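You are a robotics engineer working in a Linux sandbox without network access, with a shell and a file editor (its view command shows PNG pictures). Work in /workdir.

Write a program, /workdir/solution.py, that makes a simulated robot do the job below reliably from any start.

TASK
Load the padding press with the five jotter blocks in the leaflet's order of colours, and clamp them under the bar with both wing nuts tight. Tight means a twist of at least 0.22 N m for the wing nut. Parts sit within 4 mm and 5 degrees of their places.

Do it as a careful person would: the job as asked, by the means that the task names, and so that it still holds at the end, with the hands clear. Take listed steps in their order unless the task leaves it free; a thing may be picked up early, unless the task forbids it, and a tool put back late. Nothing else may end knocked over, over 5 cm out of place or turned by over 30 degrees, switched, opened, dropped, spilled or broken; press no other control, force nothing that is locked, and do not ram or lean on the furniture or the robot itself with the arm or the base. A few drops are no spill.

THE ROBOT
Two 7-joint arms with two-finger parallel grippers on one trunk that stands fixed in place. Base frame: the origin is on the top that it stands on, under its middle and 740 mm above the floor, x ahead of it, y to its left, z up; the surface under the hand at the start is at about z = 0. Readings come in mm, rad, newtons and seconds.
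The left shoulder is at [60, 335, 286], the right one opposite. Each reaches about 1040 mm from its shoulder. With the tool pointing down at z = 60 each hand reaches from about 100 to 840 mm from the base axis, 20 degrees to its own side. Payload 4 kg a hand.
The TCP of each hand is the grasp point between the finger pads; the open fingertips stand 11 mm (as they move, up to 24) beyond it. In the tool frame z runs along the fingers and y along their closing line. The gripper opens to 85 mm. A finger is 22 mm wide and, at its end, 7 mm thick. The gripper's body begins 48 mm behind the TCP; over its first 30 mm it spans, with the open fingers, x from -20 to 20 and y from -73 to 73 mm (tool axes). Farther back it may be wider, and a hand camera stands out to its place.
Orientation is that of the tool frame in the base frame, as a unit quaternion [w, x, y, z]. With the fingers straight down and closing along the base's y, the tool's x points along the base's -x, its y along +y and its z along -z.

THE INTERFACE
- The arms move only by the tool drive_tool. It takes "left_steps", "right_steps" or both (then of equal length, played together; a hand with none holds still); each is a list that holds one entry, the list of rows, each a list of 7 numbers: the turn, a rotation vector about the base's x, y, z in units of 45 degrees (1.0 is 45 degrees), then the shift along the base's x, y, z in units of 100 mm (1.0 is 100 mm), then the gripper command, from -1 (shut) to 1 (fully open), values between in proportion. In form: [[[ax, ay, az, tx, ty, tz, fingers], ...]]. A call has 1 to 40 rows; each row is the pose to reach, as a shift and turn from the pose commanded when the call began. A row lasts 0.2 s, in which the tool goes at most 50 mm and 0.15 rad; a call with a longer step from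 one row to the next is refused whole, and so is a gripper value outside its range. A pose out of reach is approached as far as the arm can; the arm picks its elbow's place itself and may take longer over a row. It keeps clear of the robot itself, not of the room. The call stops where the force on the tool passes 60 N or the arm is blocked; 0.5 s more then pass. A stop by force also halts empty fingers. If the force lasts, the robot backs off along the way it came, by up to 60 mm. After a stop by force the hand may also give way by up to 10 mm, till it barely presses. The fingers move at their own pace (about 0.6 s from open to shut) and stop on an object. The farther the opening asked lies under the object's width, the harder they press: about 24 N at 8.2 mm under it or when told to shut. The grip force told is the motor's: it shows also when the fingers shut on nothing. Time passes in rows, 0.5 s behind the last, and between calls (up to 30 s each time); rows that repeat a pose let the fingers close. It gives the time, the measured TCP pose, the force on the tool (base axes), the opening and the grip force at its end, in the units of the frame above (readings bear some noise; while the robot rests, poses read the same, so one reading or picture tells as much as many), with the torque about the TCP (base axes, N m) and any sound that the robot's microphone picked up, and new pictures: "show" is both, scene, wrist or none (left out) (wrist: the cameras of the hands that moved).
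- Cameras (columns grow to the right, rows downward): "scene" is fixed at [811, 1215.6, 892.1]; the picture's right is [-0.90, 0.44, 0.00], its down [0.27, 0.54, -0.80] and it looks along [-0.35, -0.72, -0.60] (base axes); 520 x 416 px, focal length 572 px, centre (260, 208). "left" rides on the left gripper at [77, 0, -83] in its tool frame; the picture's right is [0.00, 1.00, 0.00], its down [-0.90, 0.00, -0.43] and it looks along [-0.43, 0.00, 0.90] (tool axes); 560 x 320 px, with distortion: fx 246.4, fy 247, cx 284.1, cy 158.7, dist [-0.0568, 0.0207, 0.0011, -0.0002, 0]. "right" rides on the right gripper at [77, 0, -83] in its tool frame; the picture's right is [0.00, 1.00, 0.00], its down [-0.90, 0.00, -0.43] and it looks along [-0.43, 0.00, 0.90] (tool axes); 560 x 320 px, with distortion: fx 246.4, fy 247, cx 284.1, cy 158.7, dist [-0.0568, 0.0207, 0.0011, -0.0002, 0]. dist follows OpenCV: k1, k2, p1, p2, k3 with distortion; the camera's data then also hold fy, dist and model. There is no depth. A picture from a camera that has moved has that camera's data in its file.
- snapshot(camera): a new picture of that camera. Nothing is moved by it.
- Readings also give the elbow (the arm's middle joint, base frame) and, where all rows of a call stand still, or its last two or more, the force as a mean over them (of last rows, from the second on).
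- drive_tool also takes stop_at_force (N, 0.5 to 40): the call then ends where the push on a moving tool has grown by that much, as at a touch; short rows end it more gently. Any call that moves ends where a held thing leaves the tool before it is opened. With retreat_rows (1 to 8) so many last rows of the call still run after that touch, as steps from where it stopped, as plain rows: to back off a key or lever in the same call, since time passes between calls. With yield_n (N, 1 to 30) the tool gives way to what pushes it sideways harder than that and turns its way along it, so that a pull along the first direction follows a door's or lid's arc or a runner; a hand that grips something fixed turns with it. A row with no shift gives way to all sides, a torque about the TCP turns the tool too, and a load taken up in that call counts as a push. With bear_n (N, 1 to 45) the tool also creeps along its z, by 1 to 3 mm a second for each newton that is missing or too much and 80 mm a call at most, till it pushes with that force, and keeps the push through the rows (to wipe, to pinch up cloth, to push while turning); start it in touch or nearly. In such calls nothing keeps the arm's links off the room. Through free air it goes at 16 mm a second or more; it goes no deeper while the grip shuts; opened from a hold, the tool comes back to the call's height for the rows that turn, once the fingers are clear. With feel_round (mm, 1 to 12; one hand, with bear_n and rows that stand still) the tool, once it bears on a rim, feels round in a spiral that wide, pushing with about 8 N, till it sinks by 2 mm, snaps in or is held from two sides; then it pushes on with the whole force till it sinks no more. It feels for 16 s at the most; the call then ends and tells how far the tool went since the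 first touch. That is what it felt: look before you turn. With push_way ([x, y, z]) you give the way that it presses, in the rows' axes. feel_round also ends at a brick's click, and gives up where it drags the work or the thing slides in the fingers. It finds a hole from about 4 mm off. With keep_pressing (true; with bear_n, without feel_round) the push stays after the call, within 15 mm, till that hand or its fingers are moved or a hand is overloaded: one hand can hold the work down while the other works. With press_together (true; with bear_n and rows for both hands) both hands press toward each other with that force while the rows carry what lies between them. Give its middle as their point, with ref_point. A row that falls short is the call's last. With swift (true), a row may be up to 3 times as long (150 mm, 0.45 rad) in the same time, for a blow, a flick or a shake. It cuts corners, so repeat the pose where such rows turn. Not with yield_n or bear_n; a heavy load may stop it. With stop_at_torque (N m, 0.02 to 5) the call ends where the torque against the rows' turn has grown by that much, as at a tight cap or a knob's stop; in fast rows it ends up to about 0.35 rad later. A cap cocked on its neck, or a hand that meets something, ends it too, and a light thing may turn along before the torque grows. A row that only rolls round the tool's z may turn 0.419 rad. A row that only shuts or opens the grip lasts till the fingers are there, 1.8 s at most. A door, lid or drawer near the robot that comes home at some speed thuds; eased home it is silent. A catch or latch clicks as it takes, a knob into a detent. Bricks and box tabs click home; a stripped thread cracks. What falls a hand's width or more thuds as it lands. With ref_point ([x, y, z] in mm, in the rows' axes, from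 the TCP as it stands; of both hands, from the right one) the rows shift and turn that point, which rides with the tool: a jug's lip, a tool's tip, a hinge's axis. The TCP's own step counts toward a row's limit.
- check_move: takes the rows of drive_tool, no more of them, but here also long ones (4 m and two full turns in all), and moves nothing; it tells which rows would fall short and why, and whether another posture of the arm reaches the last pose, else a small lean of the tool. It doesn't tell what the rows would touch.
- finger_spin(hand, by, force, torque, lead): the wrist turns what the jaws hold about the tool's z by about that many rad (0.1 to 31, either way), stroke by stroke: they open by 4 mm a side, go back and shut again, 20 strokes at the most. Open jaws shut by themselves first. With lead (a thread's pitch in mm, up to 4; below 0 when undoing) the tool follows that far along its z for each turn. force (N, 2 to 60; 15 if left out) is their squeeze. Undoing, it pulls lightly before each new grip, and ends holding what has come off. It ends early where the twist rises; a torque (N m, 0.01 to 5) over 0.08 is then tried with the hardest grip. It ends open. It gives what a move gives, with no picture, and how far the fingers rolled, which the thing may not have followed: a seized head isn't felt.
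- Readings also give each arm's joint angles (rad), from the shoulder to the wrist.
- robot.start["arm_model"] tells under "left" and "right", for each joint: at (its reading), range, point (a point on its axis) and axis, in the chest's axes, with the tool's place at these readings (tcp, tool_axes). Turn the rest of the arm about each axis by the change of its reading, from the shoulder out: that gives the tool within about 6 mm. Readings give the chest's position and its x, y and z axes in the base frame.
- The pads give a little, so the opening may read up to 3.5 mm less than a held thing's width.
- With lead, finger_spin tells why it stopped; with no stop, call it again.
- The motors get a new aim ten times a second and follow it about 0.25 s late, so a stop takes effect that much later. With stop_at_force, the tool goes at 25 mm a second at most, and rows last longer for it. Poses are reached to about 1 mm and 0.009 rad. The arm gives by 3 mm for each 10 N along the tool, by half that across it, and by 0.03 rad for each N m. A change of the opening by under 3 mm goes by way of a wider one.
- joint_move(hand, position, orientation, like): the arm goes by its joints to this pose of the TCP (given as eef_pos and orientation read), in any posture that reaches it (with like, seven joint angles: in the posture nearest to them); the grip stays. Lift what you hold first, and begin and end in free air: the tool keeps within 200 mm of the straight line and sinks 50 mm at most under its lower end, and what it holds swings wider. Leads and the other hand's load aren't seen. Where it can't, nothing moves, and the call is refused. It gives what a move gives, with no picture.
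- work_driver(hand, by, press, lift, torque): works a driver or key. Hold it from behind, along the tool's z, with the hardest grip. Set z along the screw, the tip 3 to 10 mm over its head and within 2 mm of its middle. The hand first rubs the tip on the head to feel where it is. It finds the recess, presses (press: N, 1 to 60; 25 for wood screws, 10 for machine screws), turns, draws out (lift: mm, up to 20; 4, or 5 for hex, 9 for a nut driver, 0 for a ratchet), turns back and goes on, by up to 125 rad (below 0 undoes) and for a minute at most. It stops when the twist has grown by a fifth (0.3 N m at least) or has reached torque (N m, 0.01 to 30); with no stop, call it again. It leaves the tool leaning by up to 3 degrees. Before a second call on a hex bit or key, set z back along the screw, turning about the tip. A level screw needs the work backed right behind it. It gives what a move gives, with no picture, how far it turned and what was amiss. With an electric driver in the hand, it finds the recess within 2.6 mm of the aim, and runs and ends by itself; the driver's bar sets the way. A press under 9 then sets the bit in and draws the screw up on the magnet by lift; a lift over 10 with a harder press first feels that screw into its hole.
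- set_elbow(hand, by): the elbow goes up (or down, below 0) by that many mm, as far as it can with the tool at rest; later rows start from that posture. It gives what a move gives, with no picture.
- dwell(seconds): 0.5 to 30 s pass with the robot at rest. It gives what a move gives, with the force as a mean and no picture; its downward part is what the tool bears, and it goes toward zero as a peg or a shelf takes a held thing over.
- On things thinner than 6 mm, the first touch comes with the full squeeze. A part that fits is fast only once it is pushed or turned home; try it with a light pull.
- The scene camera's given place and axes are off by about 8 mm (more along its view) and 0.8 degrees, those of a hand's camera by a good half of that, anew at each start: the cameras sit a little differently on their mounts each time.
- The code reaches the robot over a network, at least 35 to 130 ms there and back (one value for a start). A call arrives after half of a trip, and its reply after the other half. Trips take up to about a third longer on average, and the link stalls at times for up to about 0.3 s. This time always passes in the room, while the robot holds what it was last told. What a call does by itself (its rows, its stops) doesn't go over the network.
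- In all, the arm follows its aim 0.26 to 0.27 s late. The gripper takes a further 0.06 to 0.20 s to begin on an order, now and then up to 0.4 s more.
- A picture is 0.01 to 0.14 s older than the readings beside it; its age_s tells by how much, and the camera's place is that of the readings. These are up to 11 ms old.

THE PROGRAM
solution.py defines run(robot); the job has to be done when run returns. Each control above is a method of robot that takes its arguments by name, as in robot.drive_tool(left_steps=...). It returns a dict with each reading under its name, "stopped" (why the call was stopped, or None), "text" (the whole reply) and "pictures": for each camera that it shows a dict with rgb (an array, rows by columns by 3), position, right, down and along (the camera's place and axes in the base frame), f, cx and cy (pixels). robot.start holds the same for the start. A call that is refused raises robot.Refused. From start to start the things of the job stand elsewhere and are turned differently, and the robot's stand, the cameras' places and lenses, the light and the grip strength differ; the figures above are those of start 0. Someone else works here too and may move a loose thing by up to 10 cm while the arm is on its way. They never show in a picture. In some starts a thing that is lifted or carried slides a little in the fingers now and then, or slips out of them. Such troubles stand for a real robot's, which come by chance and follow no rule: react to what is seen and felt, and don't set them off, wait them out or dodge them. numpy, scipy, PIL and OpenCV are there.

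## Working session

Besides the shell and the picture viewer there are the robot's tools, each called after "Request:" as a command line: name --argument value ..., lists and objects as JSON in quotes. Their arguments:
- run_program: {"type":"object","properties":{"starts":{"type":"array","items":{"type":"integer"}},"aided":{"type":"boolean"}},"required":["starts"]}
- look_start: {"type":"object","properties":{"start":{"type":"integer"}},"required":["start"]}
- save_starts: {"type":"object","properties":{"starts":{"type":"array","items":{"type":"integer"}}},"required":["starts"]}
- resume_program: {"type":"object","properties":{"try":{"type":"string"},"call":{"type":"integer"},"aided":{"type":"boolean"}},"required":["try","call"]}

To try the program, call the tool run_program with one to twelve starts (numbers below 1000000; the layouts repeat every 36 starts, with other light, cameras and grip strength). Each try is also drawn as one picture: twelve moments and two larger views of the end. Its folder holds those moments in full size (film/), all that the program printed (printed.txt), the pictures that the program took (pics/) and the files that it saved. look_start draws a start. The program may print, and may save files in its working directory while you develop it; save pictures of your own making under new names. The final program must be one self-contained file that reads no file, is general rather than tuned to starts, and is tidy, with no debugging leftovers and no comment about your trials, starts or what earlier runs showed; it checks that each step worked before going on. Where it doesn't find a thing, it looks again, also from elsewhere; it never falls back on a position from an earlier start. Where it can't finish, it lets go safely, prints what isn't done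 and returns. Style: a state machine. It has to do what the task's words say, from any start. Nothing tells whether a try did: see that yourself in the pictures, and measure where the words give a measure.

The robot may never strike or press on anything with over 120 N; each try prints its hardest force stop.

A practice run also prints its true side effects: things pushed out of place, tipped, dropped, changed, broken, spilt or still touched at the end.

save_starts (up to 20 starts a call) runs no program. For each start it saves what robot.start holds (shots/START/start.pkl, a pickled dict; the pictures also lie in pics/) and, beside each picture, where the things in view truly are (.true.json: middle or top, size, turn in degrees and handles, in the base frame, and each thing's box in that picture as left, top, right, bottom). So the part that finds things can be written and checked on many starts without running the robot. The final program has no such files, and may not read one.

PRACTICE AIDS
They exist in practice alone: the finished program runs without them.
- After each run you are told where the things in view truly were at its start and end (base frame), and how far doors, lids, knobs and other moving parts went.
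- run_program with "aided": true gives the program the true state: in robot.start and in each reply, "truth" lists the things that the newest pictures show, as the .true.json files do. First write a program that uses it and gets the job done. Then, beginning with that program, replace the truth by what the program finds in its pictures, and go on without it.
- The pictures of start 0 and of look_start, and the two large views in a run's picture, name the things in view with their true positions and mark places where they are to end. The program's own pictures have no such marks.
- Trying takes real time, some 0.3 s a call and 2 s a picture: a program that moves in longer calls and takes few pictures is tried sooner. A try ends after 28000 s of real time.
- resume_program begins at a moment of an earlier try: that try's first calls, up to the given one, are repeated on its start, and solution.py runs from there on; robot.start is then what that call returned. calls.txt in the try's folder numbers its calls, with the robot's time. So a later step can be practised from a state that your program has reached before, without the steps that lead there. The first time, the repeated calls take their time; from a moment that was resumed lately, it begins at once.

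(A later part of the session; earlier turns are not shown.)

```bash
cd /workdir && wc -l src/*.py && cat tools/res.sh && cat tools/build.sh && cat exp/breakaway.py && cat exp/debug.py
```

```text
   102 src/00_head.py
    85 src/10_parts.py
    87 src/20_chain.py
   160 src/22_body.py
   155 src/30_view.py
    81 src/35_fit.py
    99 src/40_find.py
    30 src/42_slab.py
    75 src/44_nut.py
   168 src/46_stray.py
   208 src/50_arm.py
   330 src/60_cell.py
   160 src/70_plan.py
   514 src/80_job.py
  2254 total
#!/bin/bash
# usage: res.sh run call [python lines] [extra file]
cd /workdir; (cat src/*.py exp/debug.py $4; echo; echo "RESUME='/workdir/runs/$1/state_$2.pkl'"; echo "$3") > solution.py; python3 -m py_compile solution.py; ls runs/$1/state_$2.pkl
#!/bin/bash
# usage: build.sh [experiment file]
cd /workdir; cat src/*.py $1 > solution.py; python3 -m py_compile solution.py && wc -l solution.py

# practice only: hold each nut with a slowly growing torque and look whether it turns
def finish(self):
    c = self.cell
    for nut in c.nuts:
        yaws = yaw_of(nut.pose) + np.array([0, np.pi])
        turn = cheapest(plan_turn(arm, nut, nut.stud, nut.pose[2, 3], yaws, 2.0) for arm in c.arms); arm = turn.reach.arm
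        arm.grip(NUT_GAPE); arm.travel(turn.reach); self.see_on_stud(arm, nut)
        for goal in (0.25, 0.33, 0.45, 0.6):
            before = nut.pose; yaw = yaw_of(turned_like(nut.pose, turn.reach.path[0] @ ENDS[1]))
            arm.move(over_stud(arm, nut.stud, nut.pose[2, 3], yaw), 60, 0.7)
            idle = c.call('dwell', seconds=1.5, hand=None) if False else c.robot.dwell(seconds=1.5); idle = idle[arm.name + '_moment'][2]
            arm.grip(0); y0 = yaw_of(arm.tool); row = []
            for k in range(40):
                arm.roll(0.1 if k < 3 else 0.025); r = c.robot.dwell(seconds=1.0); m = r[arm.name + '_moment'][2] - idle
                row.append('%.2f:%.2f' % (wrap(y0 - yaw_of(arm.tool)), m))
                if m > goal or wrap(y0 - yaw_of(arm.tool)) > 1.0: break
            arm.grip(NUT_GAPE); arm.drive((shifted(arm.tool, 45 * UP), 80)); self.see_on_stud(arm, nut)
            print(nut.stud, goal, ' '.join(row), 'nut turned %.1f deg' % np.degrees(apart(before, nut.pose)[1]))
Job.finish = finish


import time, pickle, io, os, traceback
np.set_printoptions(suppress=True, precision=2, linewidth=170)
LOG = None; COUNT = [0]; SHOTS = []; RESUME = None
def note(*a):
    global LOG
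    LOG = LOG or open('log.txt', 'w'); print(*a, file=LOG, flush=True)
def rel(A, B):
    D = inverse(A) @ B; return '[%.1f %.1f %.1f | %.1f %.1f %.1f]' % (*D[:3, 3], *np.degrees(turn_between(np.eye(4), D)))
class _P(pickle.Pickler):
    def persistent_id(s, o):
        if isinstance(o, type) and globals().get(o.__name__) is o and o.__module__ == Job.__module__: return o.__name__
        if o is s.robot: return 'robot'
class _U(pickle.Unpickler):
    def persistent_load(s, k): return s.robot if k == 'robot' else globals()[k]
def checkpoint(job, state):
    note('== %s  call %d  t %.0f' % (state.__name__, COUNT[0], job.cell.readings['time']), job.part.name if job.part else '')
    if state.__name__ in ('take_stock', 'plan_fetch'): return
    r = job.cell.readings; job.cell.readings = {k: v for k, v in r.items() if k != 'pictures'}
    with open('state_%d.pkl' % COUNT[0], 'wb') as f:
        p = _P(f); p.robot = job.cell.robot; p.dump((job, state.__name__))
    job.cell.readings = r
def load_state(f, robot=None):
    u = _U(open(f, 'rb')); u.robot = robot; return u.load()
_call, _picture, _view_of = Cell.call, Cell.picture, Cell.view_of
def call(self, name, **kw):
    COUNT[0] += 1; r = _call(self, name, **kw)
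    if name == 'dwell': return r
    h = kw.get('hand') or ('left' if 'left_steps' in kw else 'right')
    extra = ' '.join(l for l in r.get('text', '').split('\n') if not l.startswith(('left_', 'right_', 'time', 'chest', 'stopped')) and 'joints allow' not in l)
    note('  #%d %.1f' % (COUNT[0], r['time']), name[:5], h[0], np.array(r[h + '_eef_pos']), 'F', np.array(r[h + '_ft_force']), 'M', np.array(r[h + '_moment']), 'w', r[h + '_grip_width'],
         ('off %.2f' % np.abs(np.array(r[h + '_joint angles']) - kw['like']).max()) if 'like' in kw else '', (r['stopped'] or '').split('; the commanded')[0][:200], extra.strip()[:300])
    return r
def picture(self, camera):
    COUNT[0] += 1; return _picture(self, camera)
def view_of(self, picture, T=None, error=0.025):
    v = _view_of(self, picture, T, error); note('  #%d picture %d' % (COUNT[0], len(SHOTS)))
    SHOTS.append(dict(picture={k: (cv2.imencode('.png', x)[1] if k == 'rgb' else x) for k, x in picture.items()}, pose=v.pose, error=error, call=COUNT[0], spheres=np.vstack([MAST] + [a.spheres() for a in self.arms]),
                      tools=[a.tool for a in self.arms], holds=[a.hold if a.held else None for a in self.arms]))
    return v
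Cell.call, Cell.picture, Cell.view_of = call, picture, view_of
def upgrade(job):
    for a in job.cell.arms: a.chain.__dict__.setdefault('refused', [])
    if hasattr(job, 'shaken'): return
    job.shaken = False; c = job.cell; c.promise = np.exp(-(norm(SPOTS / (480, 260, np.inf))) ** 2) * 0.2
    for p in c.parts:
        n = Nut() if isinstance(p, Nut) else Slab(p.name, p.box, 0, 0)
        p.profile, p.handle = n.profile, n.handle; p.astray = False; p.failed = set(); p.last = None if p.pose is None else p.pose[:3, 3]
    for a in c.arms: a.span = a.held.width if a.held else None
    if job.part and job.part.pose is None and not any(a.held for a in c.arms): job.part.lose(c.busy.tool)
STOP = None
_stock = Job.take_stock
def take_stock(self):
    if STOP is not None and len(self.cell.fitted()) >= STOP: return None
    return _stock(self)
Job.take_stock = take_stock
def run(robot):
    t0 = time.process_time()
    try:
        if RESUME:
            job, state = load_state(RESUME, robot); job.cell.readings = robot.start; COUNT[0] = int(RESUME.split('_')[-1][:-4]); upgrade(job)
        else:
            job, state = Job(robot), 'take_stock'
        job.run(getattr(job, state))
    except Exception:
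        print(traceback.format_exc()[-900:])
    finally:
        pickle.dump(SHOTS, open('shots.pkl', 'wb')); print('cpu %.0f calls %d' % (time.process_time() - t0, COUNT[0]))
```

```bash
cd /workdir && cat src/80_job.py
```

```text
# ---------------------------------------------------------------- the state machine

SNUG, TIGHT = 0.2, 0.42    # N m: a nut bears on the bar; it is tight with room to spare
MOST_SETBACKS, MOST_STEPS = 40, 600


class Job:
    """Each state does one step, checks it and returns the next state."""

    def __init__(self, robot):
        self.cell = Cell(robot)
        self.part = None        # the part in hand or next to fetch
        self.choices = None     # the arms and grasps that can fit it
        self.plan = None        # how it is to be picked
        self.surveyed = False
        self.shaken = False     # whether something may have struck the stack
        self.setbacks = 0

    def run(self, state):
        for _ in range(MOST_STEPS):
            checkpoint(self, state)  # dbg
            try:
                state = state()
            except Setback as setback:
                print(f"Setback: {setback}.")
                note('SETBACK', setback)  # dbg
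                self.setbacks += 1
                state = self.back_off
            if state is None:
                return
            if self.setbacks >= MOST_SETBACKS:
                break
        self.give_up()

    def take_stock(self):
        """Choose the next step from what is known."""
        cell = self.cell
        if cell.press is None:
            return self.locate_press
        if not cell.slabs:
            return self.read_leaflet
        if any(arm.press is None for arm in cell.arms):
            return self.calibrate
        if any(arm.held for arm in cell.arms):
            return self.put_down
        if not self.surveyed:
            return self.survey
        waiting = [part for part in cell.parts if not part.fitted]
        started = [nut for nut in cell.nuts if nut.fitted]
        if not any(part.astray for part in waiting):
            if self.shaken:
                return self.check_stack
            if any(nut.pose[2, 3] > BAR_TOP + 1.5 and not nut.twist for nut in started):
                return self.turn_nut
        if not waiting:
            return self.turn_nut if any(nut.twist < TIGHT for nut in started) else self.finish
        self.part = min(waiting, key=lambda part: (not part.astray, isinstance(part, Nut) and 1 + (part.pose is None)))
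        return self.search if self.part.pose is None else self.plan_fetch

    def back_off(self):
        """Lift the hand that was at work, if it is low."""
        arm = self.cell.busy
        if arm:
            if not arm.held and arm.opening < 1:
                arm.grip(min(arm.width + 12 if arm.width > 25 else NUT_GAPE, 85))
            if arm.tool[2, 3] < 190:
                path = way_up(arm.tool)
                arm.drive((path[1], 40), (path[-1], 80))
        return self.take_stock

    # ---- getting to know the bench

    def locate_press(self):
        cell = self.cell
        views = [cell.scene()] + [arm.look() for arm in cell.arms]
        for arm in cell.arms:
            arm.drive((shifted(arm.tool, max(380 - arm.tool[2, 3], 0) * UP), 150))
        senses = [-np.sign(arm.joints[6]) for arm in cell.arms]
        for _ in range(3):
            cell.press = find_press(views)
            if cell.press is not None:
                return self.take_stock
            for arm, sense in zip(cell.arms, senses):
                q = np.r_[arm.joints[:6], np.clip(arm.joints[6] + 1.6 * sense, -2.9, 2.9)]
                arm.follow([q], arm.chain.tool_at(q))
                views.append(arm.look())
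            views.append(cell.scene())
        raise Setback("the press is not to be seen")

    def read_leaflet(self):
        cell, steps, views = self.cell, {}, []
        guess, _ = find_leaflet(cell.scene(), cell.press)

        def gain(camera):
            icons = apply(guess, on_sheet(np.array(STEP_ICONS)))
            around = apply(guess, on_sheet(grid(range(-240, 241, 80), (20, 150, 290))))
            wanted = np.array([1 if step in steps else 3 for step in range(len(icons))])
            facing = np.minimum(unit(camera.eye - icons) @ (guess @ SHEET_POSE)[:3, 2], 0.8)
            return (camera.sees(icons, border=15) * wanted * facing).sum() * (1 + camera.sees(around).mean())

        for _ in range(6):
            aims = [(apply(guess, on_sheet([(x, 170)]))[0], distance, yaw_of(guess) + np.radians(yaw), lean)
                    for x in (-90, 0, 90) for distance in (370, 470) for yaw in range(0, 181, 30) for lean in (0, -0.25, -0.5)]
            view = cell.look_around(aims, gain, views)
            views.append(view)
            leaflet, score = find_leaflet(view, cell.press)
            found = read_steps(view, leaflet) if score > 1.0 else {}
            note('leaflet', rel(cell.press, leaflet), '%.2f' % score, found)  # dbg
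            if found:
                guess = cell.leaflet = leaflet
                steps.update(found)
            if len(set(steps.values())) == len(STEP_ICONS):
                order = [steps[step] for step in sorted(steps)]
                print("The leaflet's order:", ", ".join(order))
                cell.slabs = [Slab(f"{colour} block", Box(BLOCK.low, BLOCK.high, colour), level, GUIDE_TOP)
                              for level, colour in enumerate(order)] + [Slab("bar", BAR, len(order), STUD_TOP)]
                return self.take_stock
        cell.press = None
        raise Setback("the leaflet cannot be read")

    def calibrate(self):
        """Find how an arm's camera sits on its mount, and the press exactly, from views all round it."""
        cell = self.cell
        arm = min((arm for arm in cell.arms if arm.press is None), key=lambda arm: arm is not cell.busy)
        middle, corners = apply(cell.press, (0, 10, 50)), apply(cell.press, np.vstack([box.corners() for box in PRESS]))
        quarters = np.arange(4) * np.pi / 2 + cell.rng.uniform(-0.2, 0.2)
        views, sense = [], np.sign(arm.joints[6] * arm.chain.signs[6])
        for quarter in yaw_of(arm.tool) + np.pi + sense * quarters:
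            aims = [(middle, distance, quarter + turn, lean) for turn in (0, -0.35, 0.35, -0.7, 0.7)
                    for distance in (240, 290, 340) for lean in (0, 0.25, -0.2)]

            def gain(camera):
                alike = max([(camera.pose[:3, 0] @ view.pose[:3, 0]) for view in views] + [0])
                return camera.sees(corners).mean() * (1 - 0.5 * alike) - norm(camera.eye - middle) / 1000

            views.append(cell.look_around(aims, gain, arms=[arm]))
        rough = sketch_press(views) if arm.other.press is None else None
        press, change, share, count = fit_press(views, cell.press if rough is None else rough)
        note('calib', arm.name, rel(np.eye(4), press), rel(np.eye(4), change), '%.2f' % share, count)  # dbg
        if share < 0.65 or count < 400:
            cell.press = cell.press if rough is None else rough
            raise Setback(f"the {arm.name} camera's views of the press do not agree")
        cell.press = arm.press = press
        arm.mount = arm.mount @ change
        for view in views:
            view.error = 0.008
            cell.notice(view)
        return self.take_stock

    def survey(self):
        """Find all parts before anything is moved."""
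        cell = self.cell
        cell.notice_slabs(cell.scene())
        for _ in range(10):
            if all(part.pose is not None for part in cell.parts):
                break
            cell.notice(cell.look_for_parts())
        self.surveyed = True
        return self.take_stock

    def search(self):
        """Look for a missing part from ever new sides, till two views agree on how it lies."""
        cell, part = self.cell, self.part
        self.shaken |= isinstance(part, Slab)
        if part.last is not None:
            cell.promise *= 0.3
            cell.expect(part.last, 110, 3.0)
            cell.expect(part.last, 500, 0.1)
        cell.notice_slabs(cell.scene())
        views, guess = [], None
        while part.pose is None:
            if len(views) == 12:
                cell.decoys.clear()
                self.setbacks += 7
                raise Setback(f"the {part.name} is not to be found")
            follow = guess is not None and cell.on_bench(guess) and len(views) % 4
            view = cell.look_at(part, guess, views[-3:]) if follow else cell.look_for_parts(views[-3:])
            part.astray &= len(views) < 8    # from then on, one view of it lying flat will do
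            cell.notice(view)
            if isinstance(part, Nut):
                cell.notice_on_stud(view, part)
            views.append(view.without(cell.easel()))
            guess, sure = part.locate(views[-3:], part.box, cell.things(part), cell.rng)
            if sure and not part.fitted:
                part.found_at(guess)
                note('found', rel(np.eye(4), part.pose), part.astray)  # dbg
        return self.take_stock

    # ---- fetching a part

    def plan_fetch(self):
        """Plan a grasp that can fit the part, or else one that can move it to a better spot."""
        cell, part = self.cell, self.part
        self.choices = fitters(cell, part)
        if not self.choices:
            self.setbacks += 10
            raise Setback(f"no arm can bring the {part.name} to its place")
        self.plan = None if part.astray else plan_pick(part, part.pose, self.choices, 8)
        detour = cheapest(self.choices)[0] + DETOUR
        if not self.plan or self.plan.cost > detour:
            others = [(detour + cost, arm, grasp) for cost, grasp in part.grasps(part.pose) for arm in cell.arms]
            self.plan = cheapest([self.plan, plan_pick(part, part.pose, others, 8)])
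        if self.plan:
            note('plan', part.name, self.plan.key[0].name, *self.plan.key[1], self.plan.key[2], '%.1f' % self.plan.cost, self.plan.opening)  # dbg
            return self.approach
        return self.drag

    def drag(self):
        """Draw a slab that no grasp reaches into the open, with the fingertips on its top."""
        part = self.part
        part.failed = set()
        self.setbacks += 2
        reach = isinstance(part, Slab) and plan_drag(self.cell, part)
        if not reach:
            part.lose(part.pose)
            raise Setback(f"no grasp reaches the {part.name}")
        arm, (end, start) = reach.arm, reach.path[3:5]
        note('drag', arm.name, rel(self.cell.press, start), rel(self.cell.press, end))  # dbg
        arm.grip(DRAG_GAPE)
        arm.travel(reach)
        part.lose(end)
        arm.move(shifted(start, 12 * UP))
        arm.lower((shifted(start, -6 * UP), 8))
        if arm.tool[2, 3] < start[2, 3] + 6:
            arm.drive((shifted(arm.tool, (end - start)[:3, 3]), 30), bear_n=5, push_way=[0, 0, -1])
        return self.back_off

    def approach(self):
        """Hover over the part and see where it really is."""
        cell, part, plan = self.cell, self.part, self.plan
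        arm, expected = plan.reach.arm, part.pose
        arm.grip(plan.opening)
        part.failed.add(arm)
        arm.travel(plan.reach)
        part.failed.remove(arm)
        if part.astray:
            return self.pick
        view = arm.look()
        T = part.sighted(view, cell.clutter(view, cell.fitted()))
        if T is None:
            part.failed.add(plan.key)
            cell.decoys.append(expected)
            part.lose(expected)
            cell.notice(view)
            raise Setback(f"the {part.name} is not where it was seen")
        part.seen_at(T, 0.0)
        cell.notice(view)
        part.seen_at(turned_like(T, expected), 2.0)
        distance, angle = apart(part.pose, expected)
        note('hover', rel(expected, part.pose))  # dbg
        space = arm.space(hand_spheres(plan.opening), part)
        if distance > 12 or angle > 0.2 or not arm.reach(way_up(part.pose @ plan.tool), space, 0, 5):
            return self.plan_fetch
        return self.pick

    def pick(self):
        cell, part, plan = self.cell, self.part, self.plan
        arm, T, astray = plan.reach.arm, part.pose, part.astray
        part.failed.add(plan.key)
        part.lose(T)
        arm.move(way_up(T @ plan.tool)[1], 120)
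        T = T if astray else part.refined(arm.look(), T, cell.things())
        if T is None:
            raise Setback(f"the {part.name} does not lie as it did a moment ago")
        path = way_up(T @ plan.tool, astray)
        up = unit(path[1][:3, 3] - path[0][:3, 3])
        arm.move(shifted(path[0], (22 + 8 * astray) * up), 100, 1.5)
        arm.lower((shifted(path[0], 4 * up), 25), (path[0], 10), force=5)
        if apart(arm.tool, path[0])[0] > 3:
            raise Setback(f"the fingers do not get down beside the {part.name}")
        hold = inverse(arm.tool) @ T
        arm.grip(0)
        least, most = part.spans(plan.key[1])
        if not least - 3.5 < arm.width < most + 3.5:
            arm.grip(plan.opening)
            raise Setback(f"the fingers did not close on the {part.name}")
        hold[1, 3] -= apply(hold, part.handle)[1]
        arm.held, arm.hold, arm.span = part, hold, min(arm.width, part.width)
        part.astray, part.failed = False, set()
        if not arm.drive((path[1], 60), (path[-1], 120)):
            raise Setback(f"the {part.name} does not come up freely")
        if all(choice[1:] != plan.key[:2] for choice in self.choices):
            return self.put_down
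        return self.seat_slab if isinstance(part, Slab) else self.start_nut

    def put_down(self):
        """Lay the held part on a free spot, to be picked up afresh."""
        cell = self.cell
        arm = next(arm for arm in cell.arms if arm.held)
        part = arm.held
        arm.hold = part.in_hand(arm)
        reach, spot = plan_put_down(arm, self.choices)
        note('put down at', rel(np.eye(4), spot))  # dbg
        arm.travel(reach)
        arm.hold = part.in_hand(arm)
        path = way_up(spot @ inverse(arm.hold))
        arm.move(path[1], 100)
        arm.lower((shifted(path[0], 5 * UP), 25), (shifted(path[0], -6 * UP), 6))
        if arm.tool[2, 3] > path[0][2, 3] + 8:
            raise Setback(f"something is in the way of the {part.name}")
        arm.let_go(arm.width + GAPE)
        part.seen_at(spot, 5.0)
        if tilt_of(spot) > 0.1:
            part.lose(spot)
        arm.drive((path[1], 60), (path[-1], 120))
        return self.take_stock

    # ---- loading the press

    def seat_slab(self):
        slab, arm = self.part, self.plan.reach.arm
        plan = plan_seat(arm, slab, arm.hold)
        if not plan:
            return self.put_down
        _, reach, seat = plan
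        arm.travel(reach)

        def at(height, aside=(0, 0)):
            return seat @ pose((*aside, height - seat[2, 3])) @ inverse(arm.hold)

        arm.hold = slab.in_hand(arm)
        space = arm.space(hand_spheres(slab.width + 9), slab)
        if not arm.reach([at(seat[2, 3]), at(slab.entry), at(HOVER)], space, 0, 5):
            return self.put_down
        for aside in ((0, 0), (0, 0), (0.8, 0), (-0.8, 0), (0, 0.8), (0, -0.8), (1.6, 0), (-1.6, 0)):
            arm.move(at(slab.entry + 7, aside), 80)
            arm.hold = slab.in_hand(arm)
            arm.move(at(slab.entry + 3, aside), 30, 0.4)
            arm.lower((at(slab.entry - 4, aside), 4), (at(seat[2, 3] + 4, aside), 50), (at(seat[2, 3] - 3, aside), 4))
            note('lowered', rel(arm.press, arm.tool @ arm.hold))  # dbg
            if (arm.tool @ arm.hold)[2, 3] < seat[2, 3] + 2.5:
                arm.let_go(slab.width + 9)
                slab.pose = seat
                arm.drive((shifted(arm.tool, 20 * UP), 50), (at(HOVER + 20), 100))
                return self.check_slab
        arm.move(at(HOVER), 80)
        raise Setback(f"the {slab.name} does not go into the press")

    def check_slab(self):
        self.see_seated(self.part, self.plan.reach.arm.look())
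        return self.take_stock

    def check_stack(self):
        """See that the uppermost slab in the press has stayed in its place."""
        for slab in [slab for slab in self.cell.slabs if slab.fitted][-1:]:
            self.see_seated(slab, self.cell.look_at(slab, slab.pose))
        self.shaken = False
        return self.take_stock

    def see_seated(self, slab, view):
        T, _, share, count = fit([view], [slab.box], slab.pose, (3, 3, 1, 0.02, 0.02, 0.05), self.cell.things(slab), (5,) + FINE)
        distance, angle = apart(T, slab.pose)
        note('RESULT', slab.name, rel(self.cell.press, T), '%.1f %.2f' % (distance, share), count, '%.2f' % shows_colour(view, T, slab.box))  # dbg
        if share < 0.5 or distance > 3.5 or angle > 0.07 or shows_colour(view, T, slab.box) < 0.5:
            slab.lose(slab.pose)
            raise Setback(f"the {slab.name} does not sit right")
        slab.fitted = True

    # ---- clamping

    def start_nut(self):
        """Set the held nut on a stud and turn it till its thread holds."""
        cell, nut, arm = self.cell, self.part, self.plan.reach.arm
        turns = [(plan_turn(arm, nut, stud, THREAD_TOP, np.radians(range(0, 360, 30)), 4.7), stud) for stud in cell.free_studs()]
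        turn, stud = min((option for option in turns if option[0]), key=lambda option: option[0].cost, default=(None, None))
        if not turn:
            return self.put_down
        arm.travel(turn.reach)
        start = turn.reach.path[0] @ inverse(nut.tool_for(Grasp()))
        arm.hold = turned_like(arm.hold, inverse(nut.tool_for(Grasp())))

        def at(height, aside):
            return start @ pose((aside, 0, height - start[2, 3])) @ inverse(arm.hold)

        for aside in (0, 1.2, -1.2):
            arm.move(at(STUD_TOP + 11, aside), 50, 0.4)
            arm.lower((at(STUD_TOP + 3, aside), 5), (at(THREAD_TOP - 4, aside), 3))
            touch = (arm.tool @ arm.hold)[2, 3]
            if touch > THREAD_TOP + 1.5:
                arm.play([(np.zeros(3), np.zeros(3))] * 2, bear_n=6, feel_round=3)
            felt = (arm.tool @ arm.hold)[2, 3]  # dbg
            arm.roll(turn.angle, step=0.16, bear_n=5)
            low = arm.tool
            arm.drive((shifted(low, 6 * UP), 3), stop_at_force=8)
            note('engage', '%.1f %.1f %.1f %.1f' % (touch, felt, (low @ arm.hold)[2, 3], (arm.tool @ arm.hold)[2, 3]), arm.reading('ft_force'))  # dbg
            if arm.tool[2, 3] < low[2, 3] + 2.5 and (low @ arm.hold)[2, 3] < STUD_TOP:
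                height = min((arm.tool @ arm.hold)[2, 3], THREAD_TOP)
                nut.pose = flat(*apply(arm.press, (stud, 0, height)), yaw_of(arm.tool) + np.pi)
                nut.stud, nut.fitted, nut.twist = stud, True, 0.0
                arm.let_go(NUT_GAPE)
                arm.drive((shifted(arm.tool, 45 * UP), 80))
                return self.take_stock
            arm.drive((shifted(arm.tool, 8 * UP), 30))
            arm.roll(-turn.angle)
        arm.drive((shifted(arm.tool, 40 * UP), 80))
        raise Setback("the nut does not catch the thread")

    def turn_nut(self):
        """Turn the slacker nut; the bar stays level, as neither is tightened before both are down."""
        cell = self.cell
        started = [nut for nut in cell.nuts if nut.fitted]
        nut = min(started, key=lambda nut: (nut.twist, -nut.pose[2, 3]))
        others = [other for other in started if other is not nut]
        floor = BAR_TOP - 5 if others else BAR_TOP + 1
        arms = cell.arms
        for _ in range(2):
            yaws, expected = yaw_of(nut.pose) + np.array([0, np.pi]), nut.pose
            turns = [plan_turn(arm, nut, nut.stud, nut.pose[2, 3], yaws, np.pi) for arm in arms]
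            turn = cheapest(turn and turn._replace(cost=turn.cost + 1.5 * (turn.reach.arm is not cell.busy)) for turn in turns)
            if not turn:
                raise Setback("no arm can turn the nut")
            arms = arm, = [turn.reach.arm]
            arm.grip(NUT_GAPE)
            arm.travel(turn.reach)
            self.see_on_stud(arm, nut)
            if apart(nut.pose, expected)[1] < 0.2:
                break
        before, yaw = nut.pose, yaw_of(turned_like(nut.pose, turn.reach.path[0] @ ENDS[1]))
        while self.stroke(arm, nut, yaw, turn.angle, any(other.twist for other in others)) and nut.pose[2, 3] > floor:
            arm.roll(-turn.angle)
        arm.drive((shifted(arm.tool, 45 * UP), 80))
        self.see_on_stud(arm, nut)
        if apart(nut.pose, before)[1] > 0.1 or before[2, 3] - nut.pose[2, 3] > 0.3:
            for other in others:
                other.twist = min(other.twist, SNUG)
        if others and nut.pose[2, 3] <= floor:
            self.setbacks += 10
            raise Setback("the nut turns on without getting tight")
        return self.take_stock

    def see_on_stud(self, arm, nut):
        """See how far a nut on its stud is turned."""
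        T, hub, wings = fit_nut([arm.look()], nut.pose, (3, 3, 0))
        note('on stud', rel(nut.pose, T), '%.2f %.2f' % (hub, wings))  # dbg
        if hub < 0.4:
            nut.lose(nut.pose)
            raise Setback("the nut is gone from its stud")
        turn = wrap(yaw_of(T) - yaw_of(nut.pose), np.pi)
        nut.pose = nut.pose @ flat(0, 0, turn / (2 * np.pi) * PITCH, turn)

    @staticmethod
    def stroke(arm, nut, yaw, angle, tighten):
        """Grip a nut, turn it down and let go; tells whether it ran freely for half a turn.

        It is snug once it twice stops the moving hand, and tight once it holds the resting one.
        """
        height, stops = nut.pose[2, 3], []
        arm.move(over_stud(arm, nut.stud, height, yaw), 60, 0.7)
        idle = arm.twist(5) if tighten and height < BAR_TOP + 1.3 else None
        arm.grip(0)
        if abs(arm.width - nut.width) > 3.5:
            raise Setback("the fingers did not close on the nut's hub")
        start = yaw_of(arm.tool)

        def turn(by, **options):
            arm.roll(by, by / (2 * np.pi) * PITCH, **options)
            return (start - yaw_of(arm.tool) + 1) % (2 * np.pi) - 1

        done = turn(0.3) if nut.twist else 0.0
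        while not nut.twist and done < angle - 0.15 and len(stops) < 6:
            done = turn(angle - done, step=0.08 if height < BAR_TOP + 1.3 else 0.25, stop_at_torque=SNUG)
            if "torque" not in (arm.cell.readings["stopped"] or ""):
                break
            nut.twist = SNUG if stops and done - stops[-1] < 0.15 else 0.0
            stops.append(done)
        trace = []  # dbg
        for _ in range(60) if nut.twist and idle is not None else ():
            borne = arm.reading("moment")[2] - idle
            trace.append('%.2f:%.2f' % (done, borne))  # dbg
            if borne > TIGHT and arm.twist(4) - idle > TIGHT:
                nut.twist = TIGHT
                trace.append('held %.2f' % (arm.twist(4) - idle))  # dbg
            if nut.twist == TIGHT or done > angle - 0.1:
                break
            done = turn(0.02 + 0.13 * np.clip(TIGHT - borne, 0, TIGHT))
        nut.pose = flat(*nut.pose[:2, 3], height - done / (2 * np.pi) * PITCH, yaw - done)
        note('STROKE', nut.stud, 'h %.2f done %.2f twist %.2f' % (nut.pose[2, 3], done, nut.twist), np.array(stops), *trace)  # dbg
        arm.grip(NUT_GAPE)
        return not stops and not nut.twist and done > np.pi - 0.15

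    # ---- ending

    def clear_hands(self):
        for arm in self.cell.arms:
            try:
                if arm.tool[2, 3] < 260:
                    arm.drive((shifted(arm.tool, (260 - arm.tool[2, 3]) * UP), 100))
            except Setback as setback:
                print(f"The {arm.name} hand is not lifted: {setback}.")

    def finish(self):
        self.clear_hands()
        print(f"Done: the blocks are clamped under the bar, and both nuts resist {TIGHT} N m.")

    def give_up(self):
        cell = self.cell
        for arm in cell.arms:
            for step in (self.put_down, lambda: arm.lower((shifted(arm.tool, -arm.tool[2, 3] * UP), 100)), lambda: arm.let_go(85)):
                try:
                    if arm.held:
                        step()
                except Setback as setback:
                    print(f"Setback: {setback}.")
        self.clear_hands()
        undone = [f"the {part.name} is not in its place" for part in cell.parts if not part.fitted]
        undone += ["a wing nut is not tight" for nut in cell.nuts if nut.fitted and nut.twist < TIGHT]
        print("Not done:", "; ".join(undone if cell.slabs else ["nothing is loaded"]) + ".")


def run(robot):
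    job = Job(robot)
    job.run(job.take_stock)
```

```bash
cd /workdir && cat src/00_head.py src/10_parts.py src/50_arm.py
```

```text
"""Load the padding press with five jotter blocks and clamp them with the bar and two wing nuts.

Lengths are in mm, angles in rad, forces in N.  A pose is a 4 x 4 matrix in the base frame.
"""
import collections
import copy
import functools
import itertools

import cv2
import numpy as np
from scipy import ndimage
from scipy.optimize import least_squares
from scipy.spatial.transform import Rotation

HANDS = ("left", "right")
UP = np.array([0.0, 0.0, 1.0])


# ---------------------------------------------------------------- poses

def pose(position=(0, 0, 0), turn=(0, 0, 0)):
    """A pose from a position and a rotation vector."""
    T = np.eye(4)
    T[:3, :3] = Rotation.from_rotvec(turn).as_matrix()
    T[:3, 3] = position
    return T


def flat(x, y, z=0.0, yaw=0.0):
    """The pose of a thing that lies level."""
    return pose((x, y, z), (0, 0, yaw))


def pointing_down(position, yaw, lean=0.0):
    """A tool pose; the camera is on the side opposite to yaw and a lean lifts it."""
    return flat(*position, yaw) @ pose(turn=(0, np.pi + lean, 0))


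def shifted(T, shift):
    T = T.copy()
    T[:3, 3] += shift
    return T


def apply(T, points):
    return np.asarray(points, float) @ T[:3, :3].T + T[:3, 3]


def inverse(T):
    return np.linalg.inv(T)


def yaw_of(T):
    return np.arctan2(T[1, 0], T[0, 0])


def tilt_of(T):
    return np.arccos(np.clip(T[2, 2], -1, 1))


def turn_between(A, B):
    """The rotation vector, in base axes, that takes pose A to pose B."""
    return Rotation.from_matrix(B[:3, :3] @ A[:3, :3].T).as_rotvec()


def apart(A, B):
    """The distance and the angle between two poses."""
    return norm(A[:3, 3] - B[:3, 3]), norm(turn_between(A, B))


def turned_like(T, other):
    """A two-ended thing's pose, taken the way round that is nearer to another pose."""
    return T if T[:3, 0] @ other[:3, 0] >= 0 else T @ flat(0, 0, 0, np.pi)


def wrap(angle, period=2 * np.pi):
    return (angle + period / 2) % period - period / 2


def norm(v):
    return np.linalg.norm(v, axis=-1)


def unit(v):
    return v / np.maximum(norm(v), 1e-9)[..., None]


def first(option):
    return option[0]


def grid(*axes):
    return np.array(list(itertools.product(*axes)), float)


def spins(axis, angles):
    """Rotation matrices about one unit axis."""
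    K = np.cross(np.eye(3), axis)
    s, c = np.sin(angles)[:, None, None], np.cos(angles)[:, None, None]
    return np.eye(3) + s * K + (1 - c) * (K @ K)


# ---------------------------------------------------------------- the things of the job

class Box:
    """A box in a thing's own frame, from its lowest to its highest corner."""

    def __init__(self, low, high, colour=None, holes=()):
        self.low, self.high = np.minimum(low, high) * 1.0, np.maximum(low, high) * 1.0
        self.middle, self.half = (self.low + self.high) / 2, (self.high - self.low) / 2
        self.colour, self.holes = colour, holes

    def corners(self):
        return grid(*zip(self.low, self.high))

    def grown(self, by):
        return Box(self.low - by, self.high + by)

    def spheres(self):
        """Spheres that fill a flat box."""
        radius = self.half[2] + 3
        spans = [np.linspace(6 - half, half - 6, int(half / 8) + 1) for half in self.half[:2]]
        return np.c_[grid(*spans, [self.middle[2]], [radius])]

    def distance(self, points):
        d = np.abs(points - self.middle) - self.half
        return norm(np.maximum(d, 0)) + np.minimum(d.max(-1), 0)

    def entry(self, eye, ways):
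        """How far along each way from the eye the box is met; infinite where it is missed."""
        ways = np.where(np.abs(ways) < 1e-9, 1e-9, ways)
        a, b = (self.low - eye) / ways, (self.high - eye) / ways
        near, far = np.minimum(a, b).max(-1), np.maximum(a, b).min(-1)
        return np.where((near < far) & (far > 0), near, np.inf)

    @functools.lru_cache(maxsize=None)
    def edges(self, step):
        """Points along the edges, each with the edge's direction and its two faces' normals."""
        found = []
        for k in range(3):
            i, j = (k + 1) % 3, (k + 2) % 3
            count = max(int(2 * self.half[k] / step), 1)
            for si, sj in grid((-1, 1), (-1, 1)):
                first, second = si * np.eye(3)[i], sj * np.eye(3)[j]
                for t in (np.arange(count) + 0.5) / count * 2 - 1:
                    offset = (first + second + t * np.eye(3)[k]) * self.half
                    found.append((self.middle + offset, np.eye(3)[k], first, second))
        for (x, radius), angle in itertools.product(self.holes, np.radians(range(0, 360, 18))):
            out = np.array([np.cos(angle), np.sin(angle), 0])
            found.append(((x, 0, self.high[2]) + radius * out, np.cross(UP, out), UP, -out))
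        return np.array(found)


# A loose part's frame lies in the middle of its underside, x along its length.
BLOCK = Box((-55, -27.5, 0), (55, 27.5, 16))
BAR = Box((-100, -24, 0), (100, 24, 18), "brown", holes=[(-80, 5.3), (80, 5.3)])
NUT = Box((-20.5, -9, 0), (20.5, 9, 22))
HUB_TOP, HUB_RADIUS, BORE_RADIUS, PITCH = 10.3, 8.3, 4.1, 1.25
WING = np.array([(8.3, 12.5), (12.5, 21.5), (18.7, 21.5), (20.5, 16.0), (16.0, 5.5), (9.0, 1.0)])
ON_SIDE, ON_WINGS = np.radians([90, 121])    # how far a nut that has fallen over is rolled

# The press's frame lies on the bench under its middle; the guides are on its +y side.
PLATE_TOP, GUIDE_TOP, STUD_TOP, STUD_X = 16.0, 94.0, 126.0, 80.0
STACK_FOOT, BAR_TOP, THREAD_TOP = 18.0, 116.0, 122.5
PLATE = Box((-110, -55, 0), (110, 60, PLATE_TOP), "tan")
GUIDES = [Box((s * x0, y0, PLATE_TOP), (s * 66, y1, GUIDE_TOP), "brown")
          for s in (-1, 1) for x0, y0, y1 in ((34, 28.5, 40.4), (56.5, 4, 30))]
STUDS = [Box((s * STUD_X - 4, -4, PLATE_TOP), (s * STUD_X + 4, 4, STUD_TOP)) for s in (-1, 1)]
PRESS = [PLATE] + GUIDES + STUDS

# Where things may lie and where the arms may go, in the press's frame.
BENCH = Box((-640, -315, -40), (640, 420, 0))
CARRY_ZONE = Box((-600, -250, 0), (600, 400, 310))
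WALLS = [Box((-2000, 505, -900), (2000, 1500, 2000)), Box((750, -2000, -900), (1800, 2000, 2000)),
         Box((-2000, -400, -900), (-820, 2000, 300)), Box((-620, 380, 0), (-320, 525, 30)),
         Box((470, 380, 0), (570, 525, 190))]
LEVEL = Box((-2000, -2000, -100), (2000, 2000, 0))

# The leaflet's frame lies on the bench under the middle of the sheet's lower edge.
SHEET_POSE = pose((0, 0, 6), (np.radians(60), 0, 0))
SHEET = Box((-210, -6, -5), (210, 297, 0))
LEAFLET_ZONE = Box((-400, 30, 0), (400, 525, 268))
LEAFLET_FOOT = Box((-210, 70, 0), (210, 195, 120))
PANELS = grid((188, 55), (-160, -80, 0, 80, 160))[:, ::-1]
STEP_ICONS = [(-55, 254), (25, 254), (105, 254), (185, 254), (-135, 123)]



# ---------------------------------------------------------------- moving an arm

class Setback(Exception):
    """A step did not work; the state machine takes stock and tries again."""


# Tool poses that an arm can pass one after another, its postures there, and how awkward that is.
Reach = collections.namedtuple("Reach", "cost arm path postures")


class Arm:
    """One arm with its gripper and camera."""

    def __init__(self, cell, name):
        self.cell, self.name = cell, name
        start = cell.robot.start
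        self.chain = Chain(start["arm_model"][name], np.array(start["chest position"], float))
        self.lens = start["pictures"][name]
        self.mount = inverse(self.tool) @ told_pose(self.lens)
        self.opening = 85.0
        self.press = None    # the press's pose as this arm's calibrated camera has it
        self.held = None     # the part in the fingers
        self.hold = None     # its pose in the tool frame
        self.span = None     # the least width that it may have between the pads

    def reading(self, key):
        return np.array(self.cell.readings[f"{self.name}_{key}"], float)

    @property
    def other(self):
        return next(arm for arm in self.cell.arms if arm is not self)

    @property
    def tool(self):
        turn = Rotation.from_quat(np.roll(self.reading("orientation"), -1)).as_rotvec()
        return pose(self.reading("eef_pos"), turn)

    @property
    def joints(self):
        return self.reading("joint angles")

    @property
    def width(self):
        return float(self.reading("grip_width"))

    def hand(self):
        load = placed(self.hold, self.held.box.spheres()) if self.held else np.zeros((0, 4))
        return np.vstack([hand_spheres(self.width), load])

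    def spheres(self):
        return np.vstack([pedestal(self.chain), arm_spheres(self.chain, self.joints, hand_spheres(self.width))[0]])

    def space(self, hand=None, without=None, other_aside=True):
        """This arm's room, as it is once the other arm has made way or as it is now."""
        other = self.other.chain
        column = np.vstack([pedestal(other), beads(other.shoulder, other.shoulder + 420 * UP, 62, 7)])
        parts = np.vstack([MAST, column if other_aside else self.other.spheres()])
        things = self.cell.things(without) + [(np.eye(4), LEVEL)]
        return Space(self.chain, self.hand() if hand is None else hand, parts, self.cell.room(), things)

    def reach(self, path, space, least=0.5, wide_least=7.0):
        """The best way to work along tool poses that end in free air, or None."""
        hands = np.array([placed(T, space.hand) for T in path])
        if box_gaps(hands, space.things).min() < least or gaps(hands, space.robot_parts).min() < wide_least:
            return None
        Q, swing = self.chain.postures(path[0])
        good, room, slack, postures = True, np.inf, np.inf, []
        for T in path if len(Q) else ():
            Q, settled = self.chain.settle(Q, T, 3)
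            wide, close = space.gaps(Q)
            good = good & settled & (wide >= wide_least) & (close >= least)
            room, slack = np.minimum(room, wide), np.minimum(slack, self.chain.slack(Q))
            postures.append(Q)
        if not len(Q) or not good.any():
            return None
        cost = (1.5 * swing ** 2 + 0.5 * (Q[:, 1] * self.chain.signs[1] < -0.7) + np.maximum(40 - room, 0) / 20
                + 4 * np.maximum(0.25 - slack, 0) + 0.12 * norm(Q - self.joints))
        best = np.where(good, cost, np.inf).argmin()
        return Reach(cost[best], self, path, np.array(postures)[:, best])

    def command(self, control, **arguments):
        """Run a control that moves this arm; tells whether it ran to its end."""
        before = self.tool
        try:
            reply = self.cell.call(control, **arguments)
        except self.cell.robot.Refused as refusal:
            self.chain.refused += [np.array(arguments["like"])] if "like" in arguments else []
            raise Setback(f"a move was refused: {refusal}") from None
        if self.held and self.width < self.span - 7:
            part, self.held = self.held, None
            part.lose(0.3 * before + 0.7 * self.tool)
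            raise Setback(f"the {part.name} slipped out of the fingers")
        return not reply["stopped"]

    def play(self, steps, **options):
        """Play steps, each a turn and a shift from the present pose."""
        rows = [[*(4 / np.pi * np.asarray(turn)), *(np.asarray(shift) / 100), self.opening / 42.5 - 1] for turn, shift in steps]
        return self.command("drive_tool", **{f"{self.name}_steps": [np.array(rows).tolist()]}, **options)

    def drive(self, *legs, **options):
        """Go along straight legs, each a pose and a speed."""
        steps, start, last = [], self.tool, self.tool
        for T, speed in legs:
            turn, shift = turn_between(last, T), T[:3, 3] - last[:3, 3]
            count = int(max(norm(shift) / (0.2 * speed), norm(turn) / 0.1)) + 1
            for share in np.arange(1, count + 1) / count:
                steps.append((turn_between(start, pose(turn=share * turn) @ last), last[:3, 3] + share * shift - start[:3, 3]))
            last = T
        return self.play(steps, **options)

    def move(self, T, speed=100, within=3.0):
        """Go straight to a pose in free air."""
        for _ in range(3):
            if not self.drive((T, speed)):
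                raise Setback(f"the {self.name} hand was stopped on its way")
            distance, angle = apart(self.tool, T)
            if distance < within and angle < within / 80:
                return
        if distance > 3 or angle > 0.04:
            raise Setback(f"the {self.name} hand falls short of its aim")

    def lower(self, *legs, force=3.0):
        """Go down along legs till something is touched; a stop with nothing borne is passed over."""
        idle = self.reading("ft_force")
        for _ in range(3):
            legs = [leg for leg in legs[:-1] if leg[0][2, 3] < self.tool[2, 3]] + [legs[-1]]
            if self.drive(*legs, stop_at_force=force) or norm(self.reading("ft_force") - idle) > 0.6 * force:
                return

    def roll(self, angle, sink=0.0, step=0.25, **options):
        """Turn clockwise, as seen from above, and sink along with it."""
        shares = np.linspace(0, 1, int(abs(angle) / step) + 2)[1:]
        return self.play([(-share * angle * UP, -share * sink * UP) for share in shares], **options)

    def twist(self, count):
        """The torque that the resting hand bears against a clockwise turn, as a mean of some readings."""
        return np.mean([self.cell.call("dwell", seconds=0.5)[f"{self.name}_moment"][2] for _ in range(count)])

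    def grip(self, opening):
        self.opening = float(np.clip(opening, 0, 85))
        self.play([(np.zeros(3), np.zeros(3))])

    def let_go(self, opening):
        self.held = None
        self.grip(opening)

    def travel(self, reach):
        """Go by a planned way to the free end of a reach, with the other arm out of the way."""
        goal, rng, zone = reach.postures[-1], self.cell.rng, self.held and (self.cell.press, CARRY_ZONE)
        way = self.space().route(self.joints, goal, rng, zone)
        if way and self.claim(np.vstack([between([self.joints] + way, 0.2), reach.postures])):
            way = self.space(other_aside=False).route(self.joints, goal, rng, zone)
        if not way:
            raise Setback(f"the {self.name} arm finds no way")
        self.cell.busy = self
        self.follow(way, reach.path[-1])

    def claim(self, postures):
        """Have the other arm keep clear of some postures; tells whether it had to move."""
        needed = arm_spheres(self.chain, postures, self.hand()).reshape(-1, 4)
        in_the_way = gaps(needed, arm_spheres(self.other.chain, self.other.joints, self.other.hand())[0, 2:]) < 35
        if in_the_way:
            self.other.make_way(needed)
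        return in_the_way

    def make_way(self, needed):
        """Fold the arm and turn it away from some spheres, and from the press."""
        roll = np.clip(self.joints[6], -2.8, 2.8)
        Q = np.array([self.chain.folded(turn, lean, roll) for turn in np.radians(range(-165, 166, 15)) for lean in (0.1, -0.2, -0.55)])
        space, spheres = self.space(other_aside=False), arm_spheres(self.chain, Q, self.hand())[:, 2:]
        above_press = beads(self.cell.press[:3, 3], self.cell.press[:3, 3] + 600 * UP, 130, 6)
        merit = (np.minimum(gaps(spheres, needed), 120) + 0.25 * np.minimum(gaps(spheres, above_press), 200)
                 - 8 * norm(Q - self.joints))
        clear = (space.clearance(Q) > 25) & (self.chain.slack(Q) > 0.08)
        for k in [k for k in np.argsort(-merit) if clear[k]][:6]:
            way = space.route(self.joints, Q[k], self.cell.rng)
            if way:
                return self.follow(way, self.chain.tool_at(Q[k]))
        raise Setback(f"the {self.name} arm cannot make way")

    def follow(self, way, T):
        """Pass some postures in joint moves short enough to stay near the planned way."""
        for start, end in zip([self.joints] + way, way):
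            count = int(np.abs(end - start)[:6].max() / 1.0) + 1
            for k, q in enumerate(np.linspace(start, end, count + 1)[1:], 1):
                target = T if end is way[-1] and k == count else self.chain.tool_at(q)
                quaternion = np.roll(Rotation.from_matrix(target[:3, :3]).as_quat(), 1)
                if not self.command("joint_move", hand=self.name, position=target[:3, 3].tolist(),
                                    orientation=quaternion.tolist(), like=q.tolist()):
                    raise Setback(f"the {self.name} arm was stopped on its way")

    def camera_at(self, T):
        """The camera as it would be with the tool at T."""
        camera = Camera(self.lens, T @ self.mount)
        camera.hide(np.vstack([placed(T, hand_spheres(self.width)), MAST, pedestal(self.chain), pedestal(self.other.chain)]))
        return camera

    def aimed_at(self, point, distance, yaw, lean):
        """The tool pose that shows a point at a distance, a little above the picture's middle."""
        T = pointing_down((0, 0, 0), yaw, lean)
        camera = T @ self.mount
        return shifted(T, point - distance * camera[:3, :3] @ unit(np.array([0, -0.13, 1])) - camera[:3, 3])

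    def look(self):
        picture = self.cell.picture(self.name)
        return self.cell.view_of(picture, self.tool @ self.mount, 0.02 if self.press is None else 0.008)
```

```bash
cd /workdir && tools/res.sh 029_start14 419 "" exp/breakaway.py
```

```text
runs/029_start14/state_419.pkl
```

Request:
resume_program --try "029_start14" --call 419

```text
start 14: the program ran to its end; ended at 1476 s after 540 calls; force stops 0; side effects: none; picture: runs/031_start14/film.png
truly, at the start (base frame, mm): jotter block middle [185.0, 101.0, 8.0], turned -85.0 degrees; jotter block middle [32.0, -173.0, 8.0], turned 136.0 degrees; jotter block middle [328.0, 97.0, 8.0], turned -144.0 degrees; jotter block middle [277.0, 346.0, 8.0], turned -164.0 degrees; jotter block middle [54.0, 171.0, 8.0], turned 135.0 degrees; pressing bar middle [263.0, -355.0, 9.0], turned 81.0 degrees; wing nut middle [304.0, -520.0, 11.0], turned 153.0 degrees; wing nut middle [97.0, -450.0, 11.0], turned 6.0 degrees; leaflet middle [553.0, -64.0, 133.0], turned -78.0 degrees
truly, at the end (base frame, mm): jotter block middle [225.0, -101.0, 25.0], turned 90.0 degrees; jotter block middle [225.0, -100.0, 41.0], turned 90.0 degrees; jotter block middle [225.0, -101.0, 57.0], turned -90.0 degrees; jotter block middle [224.0, -100.0, 73.0], turned 90.0 degrees; jotter block middle [224.0, -99.0, 89.0], turned 90.0 degrees; pressing bar middle [226.0, -100.0, 106.0], turned 90.0 degrees; wing nut middle [225.0, -180.0, 126.0], turned -143.0 degrees; wing nut middle [225.0, -20.0, 126.0], turned -37.0 degrees; leaflet middle [553.0, -64.0, 133.0], turned -78.0 degrees
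-80.0 0.25 0.10:0.04 0.19:-0.01 0.30:0.01 0.32:-0.04 0.35:-0.06 0.38:-0.04 0.40:-0.06 0.42:-0.01 0.44:0.04 0.47:0.10 0.50:0.04 0.51:0.21 0.54:0.25 0.56:0.27 nut turned 3.3 deg
-80.0 0.33 0.10:0.02 0.20:-0.03 0.30:0.01 0.33:-0.02 0.35:-0.05 0.37:0.00 0.39:0.09 0.42:0.13 0.44:0.28 0.46:0.23 0.49:0.30 0.52:0.41 nut turned 0.0 deg
-80.0 0.45 0.10:0.06 0.20:-0.01 0.30:-0.03 0.33:-0.08 0.35:-0.05 0.37:0.06 0.40:0.08 0.42:0.10 0.44:0.26 0.46:0.26 0.49:0.30 0.52:0.32 0.53:0.45 0.56:0.60 nut turned 0.0 deg
-80.0 0.6 0.10:0.06 0.20:-0.06 0.30:-0.04 0.33:-0.07 0.35:-0.02 0.37:0.02 0.40:0.03 0.42:0.09 0.44:0.20 0.46:0.24 0.49:0.28 0.52:0.33 0.54:0.39 0.56:0.56 0.58:0.82 nut turned 0.0 deg
80.0 0.25 0.10:-0.04 0.20:-0.02 0.30:-0.09 0.32:-0.18 0.35:-0.05 0.38:0.04 0.39:0.10 0.42:0.13 0.44:0.19 0.47:0.16 0.49:0.24 0.52:0.26 nut turned 2.7 deg
80.0 0.33 0.11:0.00 0.21:-0.09 0.31:-0.06 0.32:-0.08 0.35:-0.02 0.37:0.08 0.39:0.08 0.42:0.26 0.44:0.18 0.47:0.22 0.49:0.37 nut turned 3.3 deg
80.0 0.45 0.10:-0.01 0.20:-0.01 0.30:-0.10 0.33:-0.08 0.35:-0.16 0.37:-0.06 0.40:-0.02 0.42:0.09 0.45:0.11 0.47:0.11 0.50:0.10 0.52:0.23 0.54:0.35 0.56:0.43 0.58:0.70 nut turned 0.0 deg
80.0 0.6 0.10:-0.02 0.20:-0.05 0.30:-0.08 0.33:-0.06 0.35:-0.03 0.38:0.03 0.40:0.04 0.42:0.15 0.45:0.14 0.47:0.27 0.49:0.20 0.52:0.30 0.54:0.36 0.56:0.52 0.57:0.68 nut turned 0.8 deg
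cpu 8 calls 843
```

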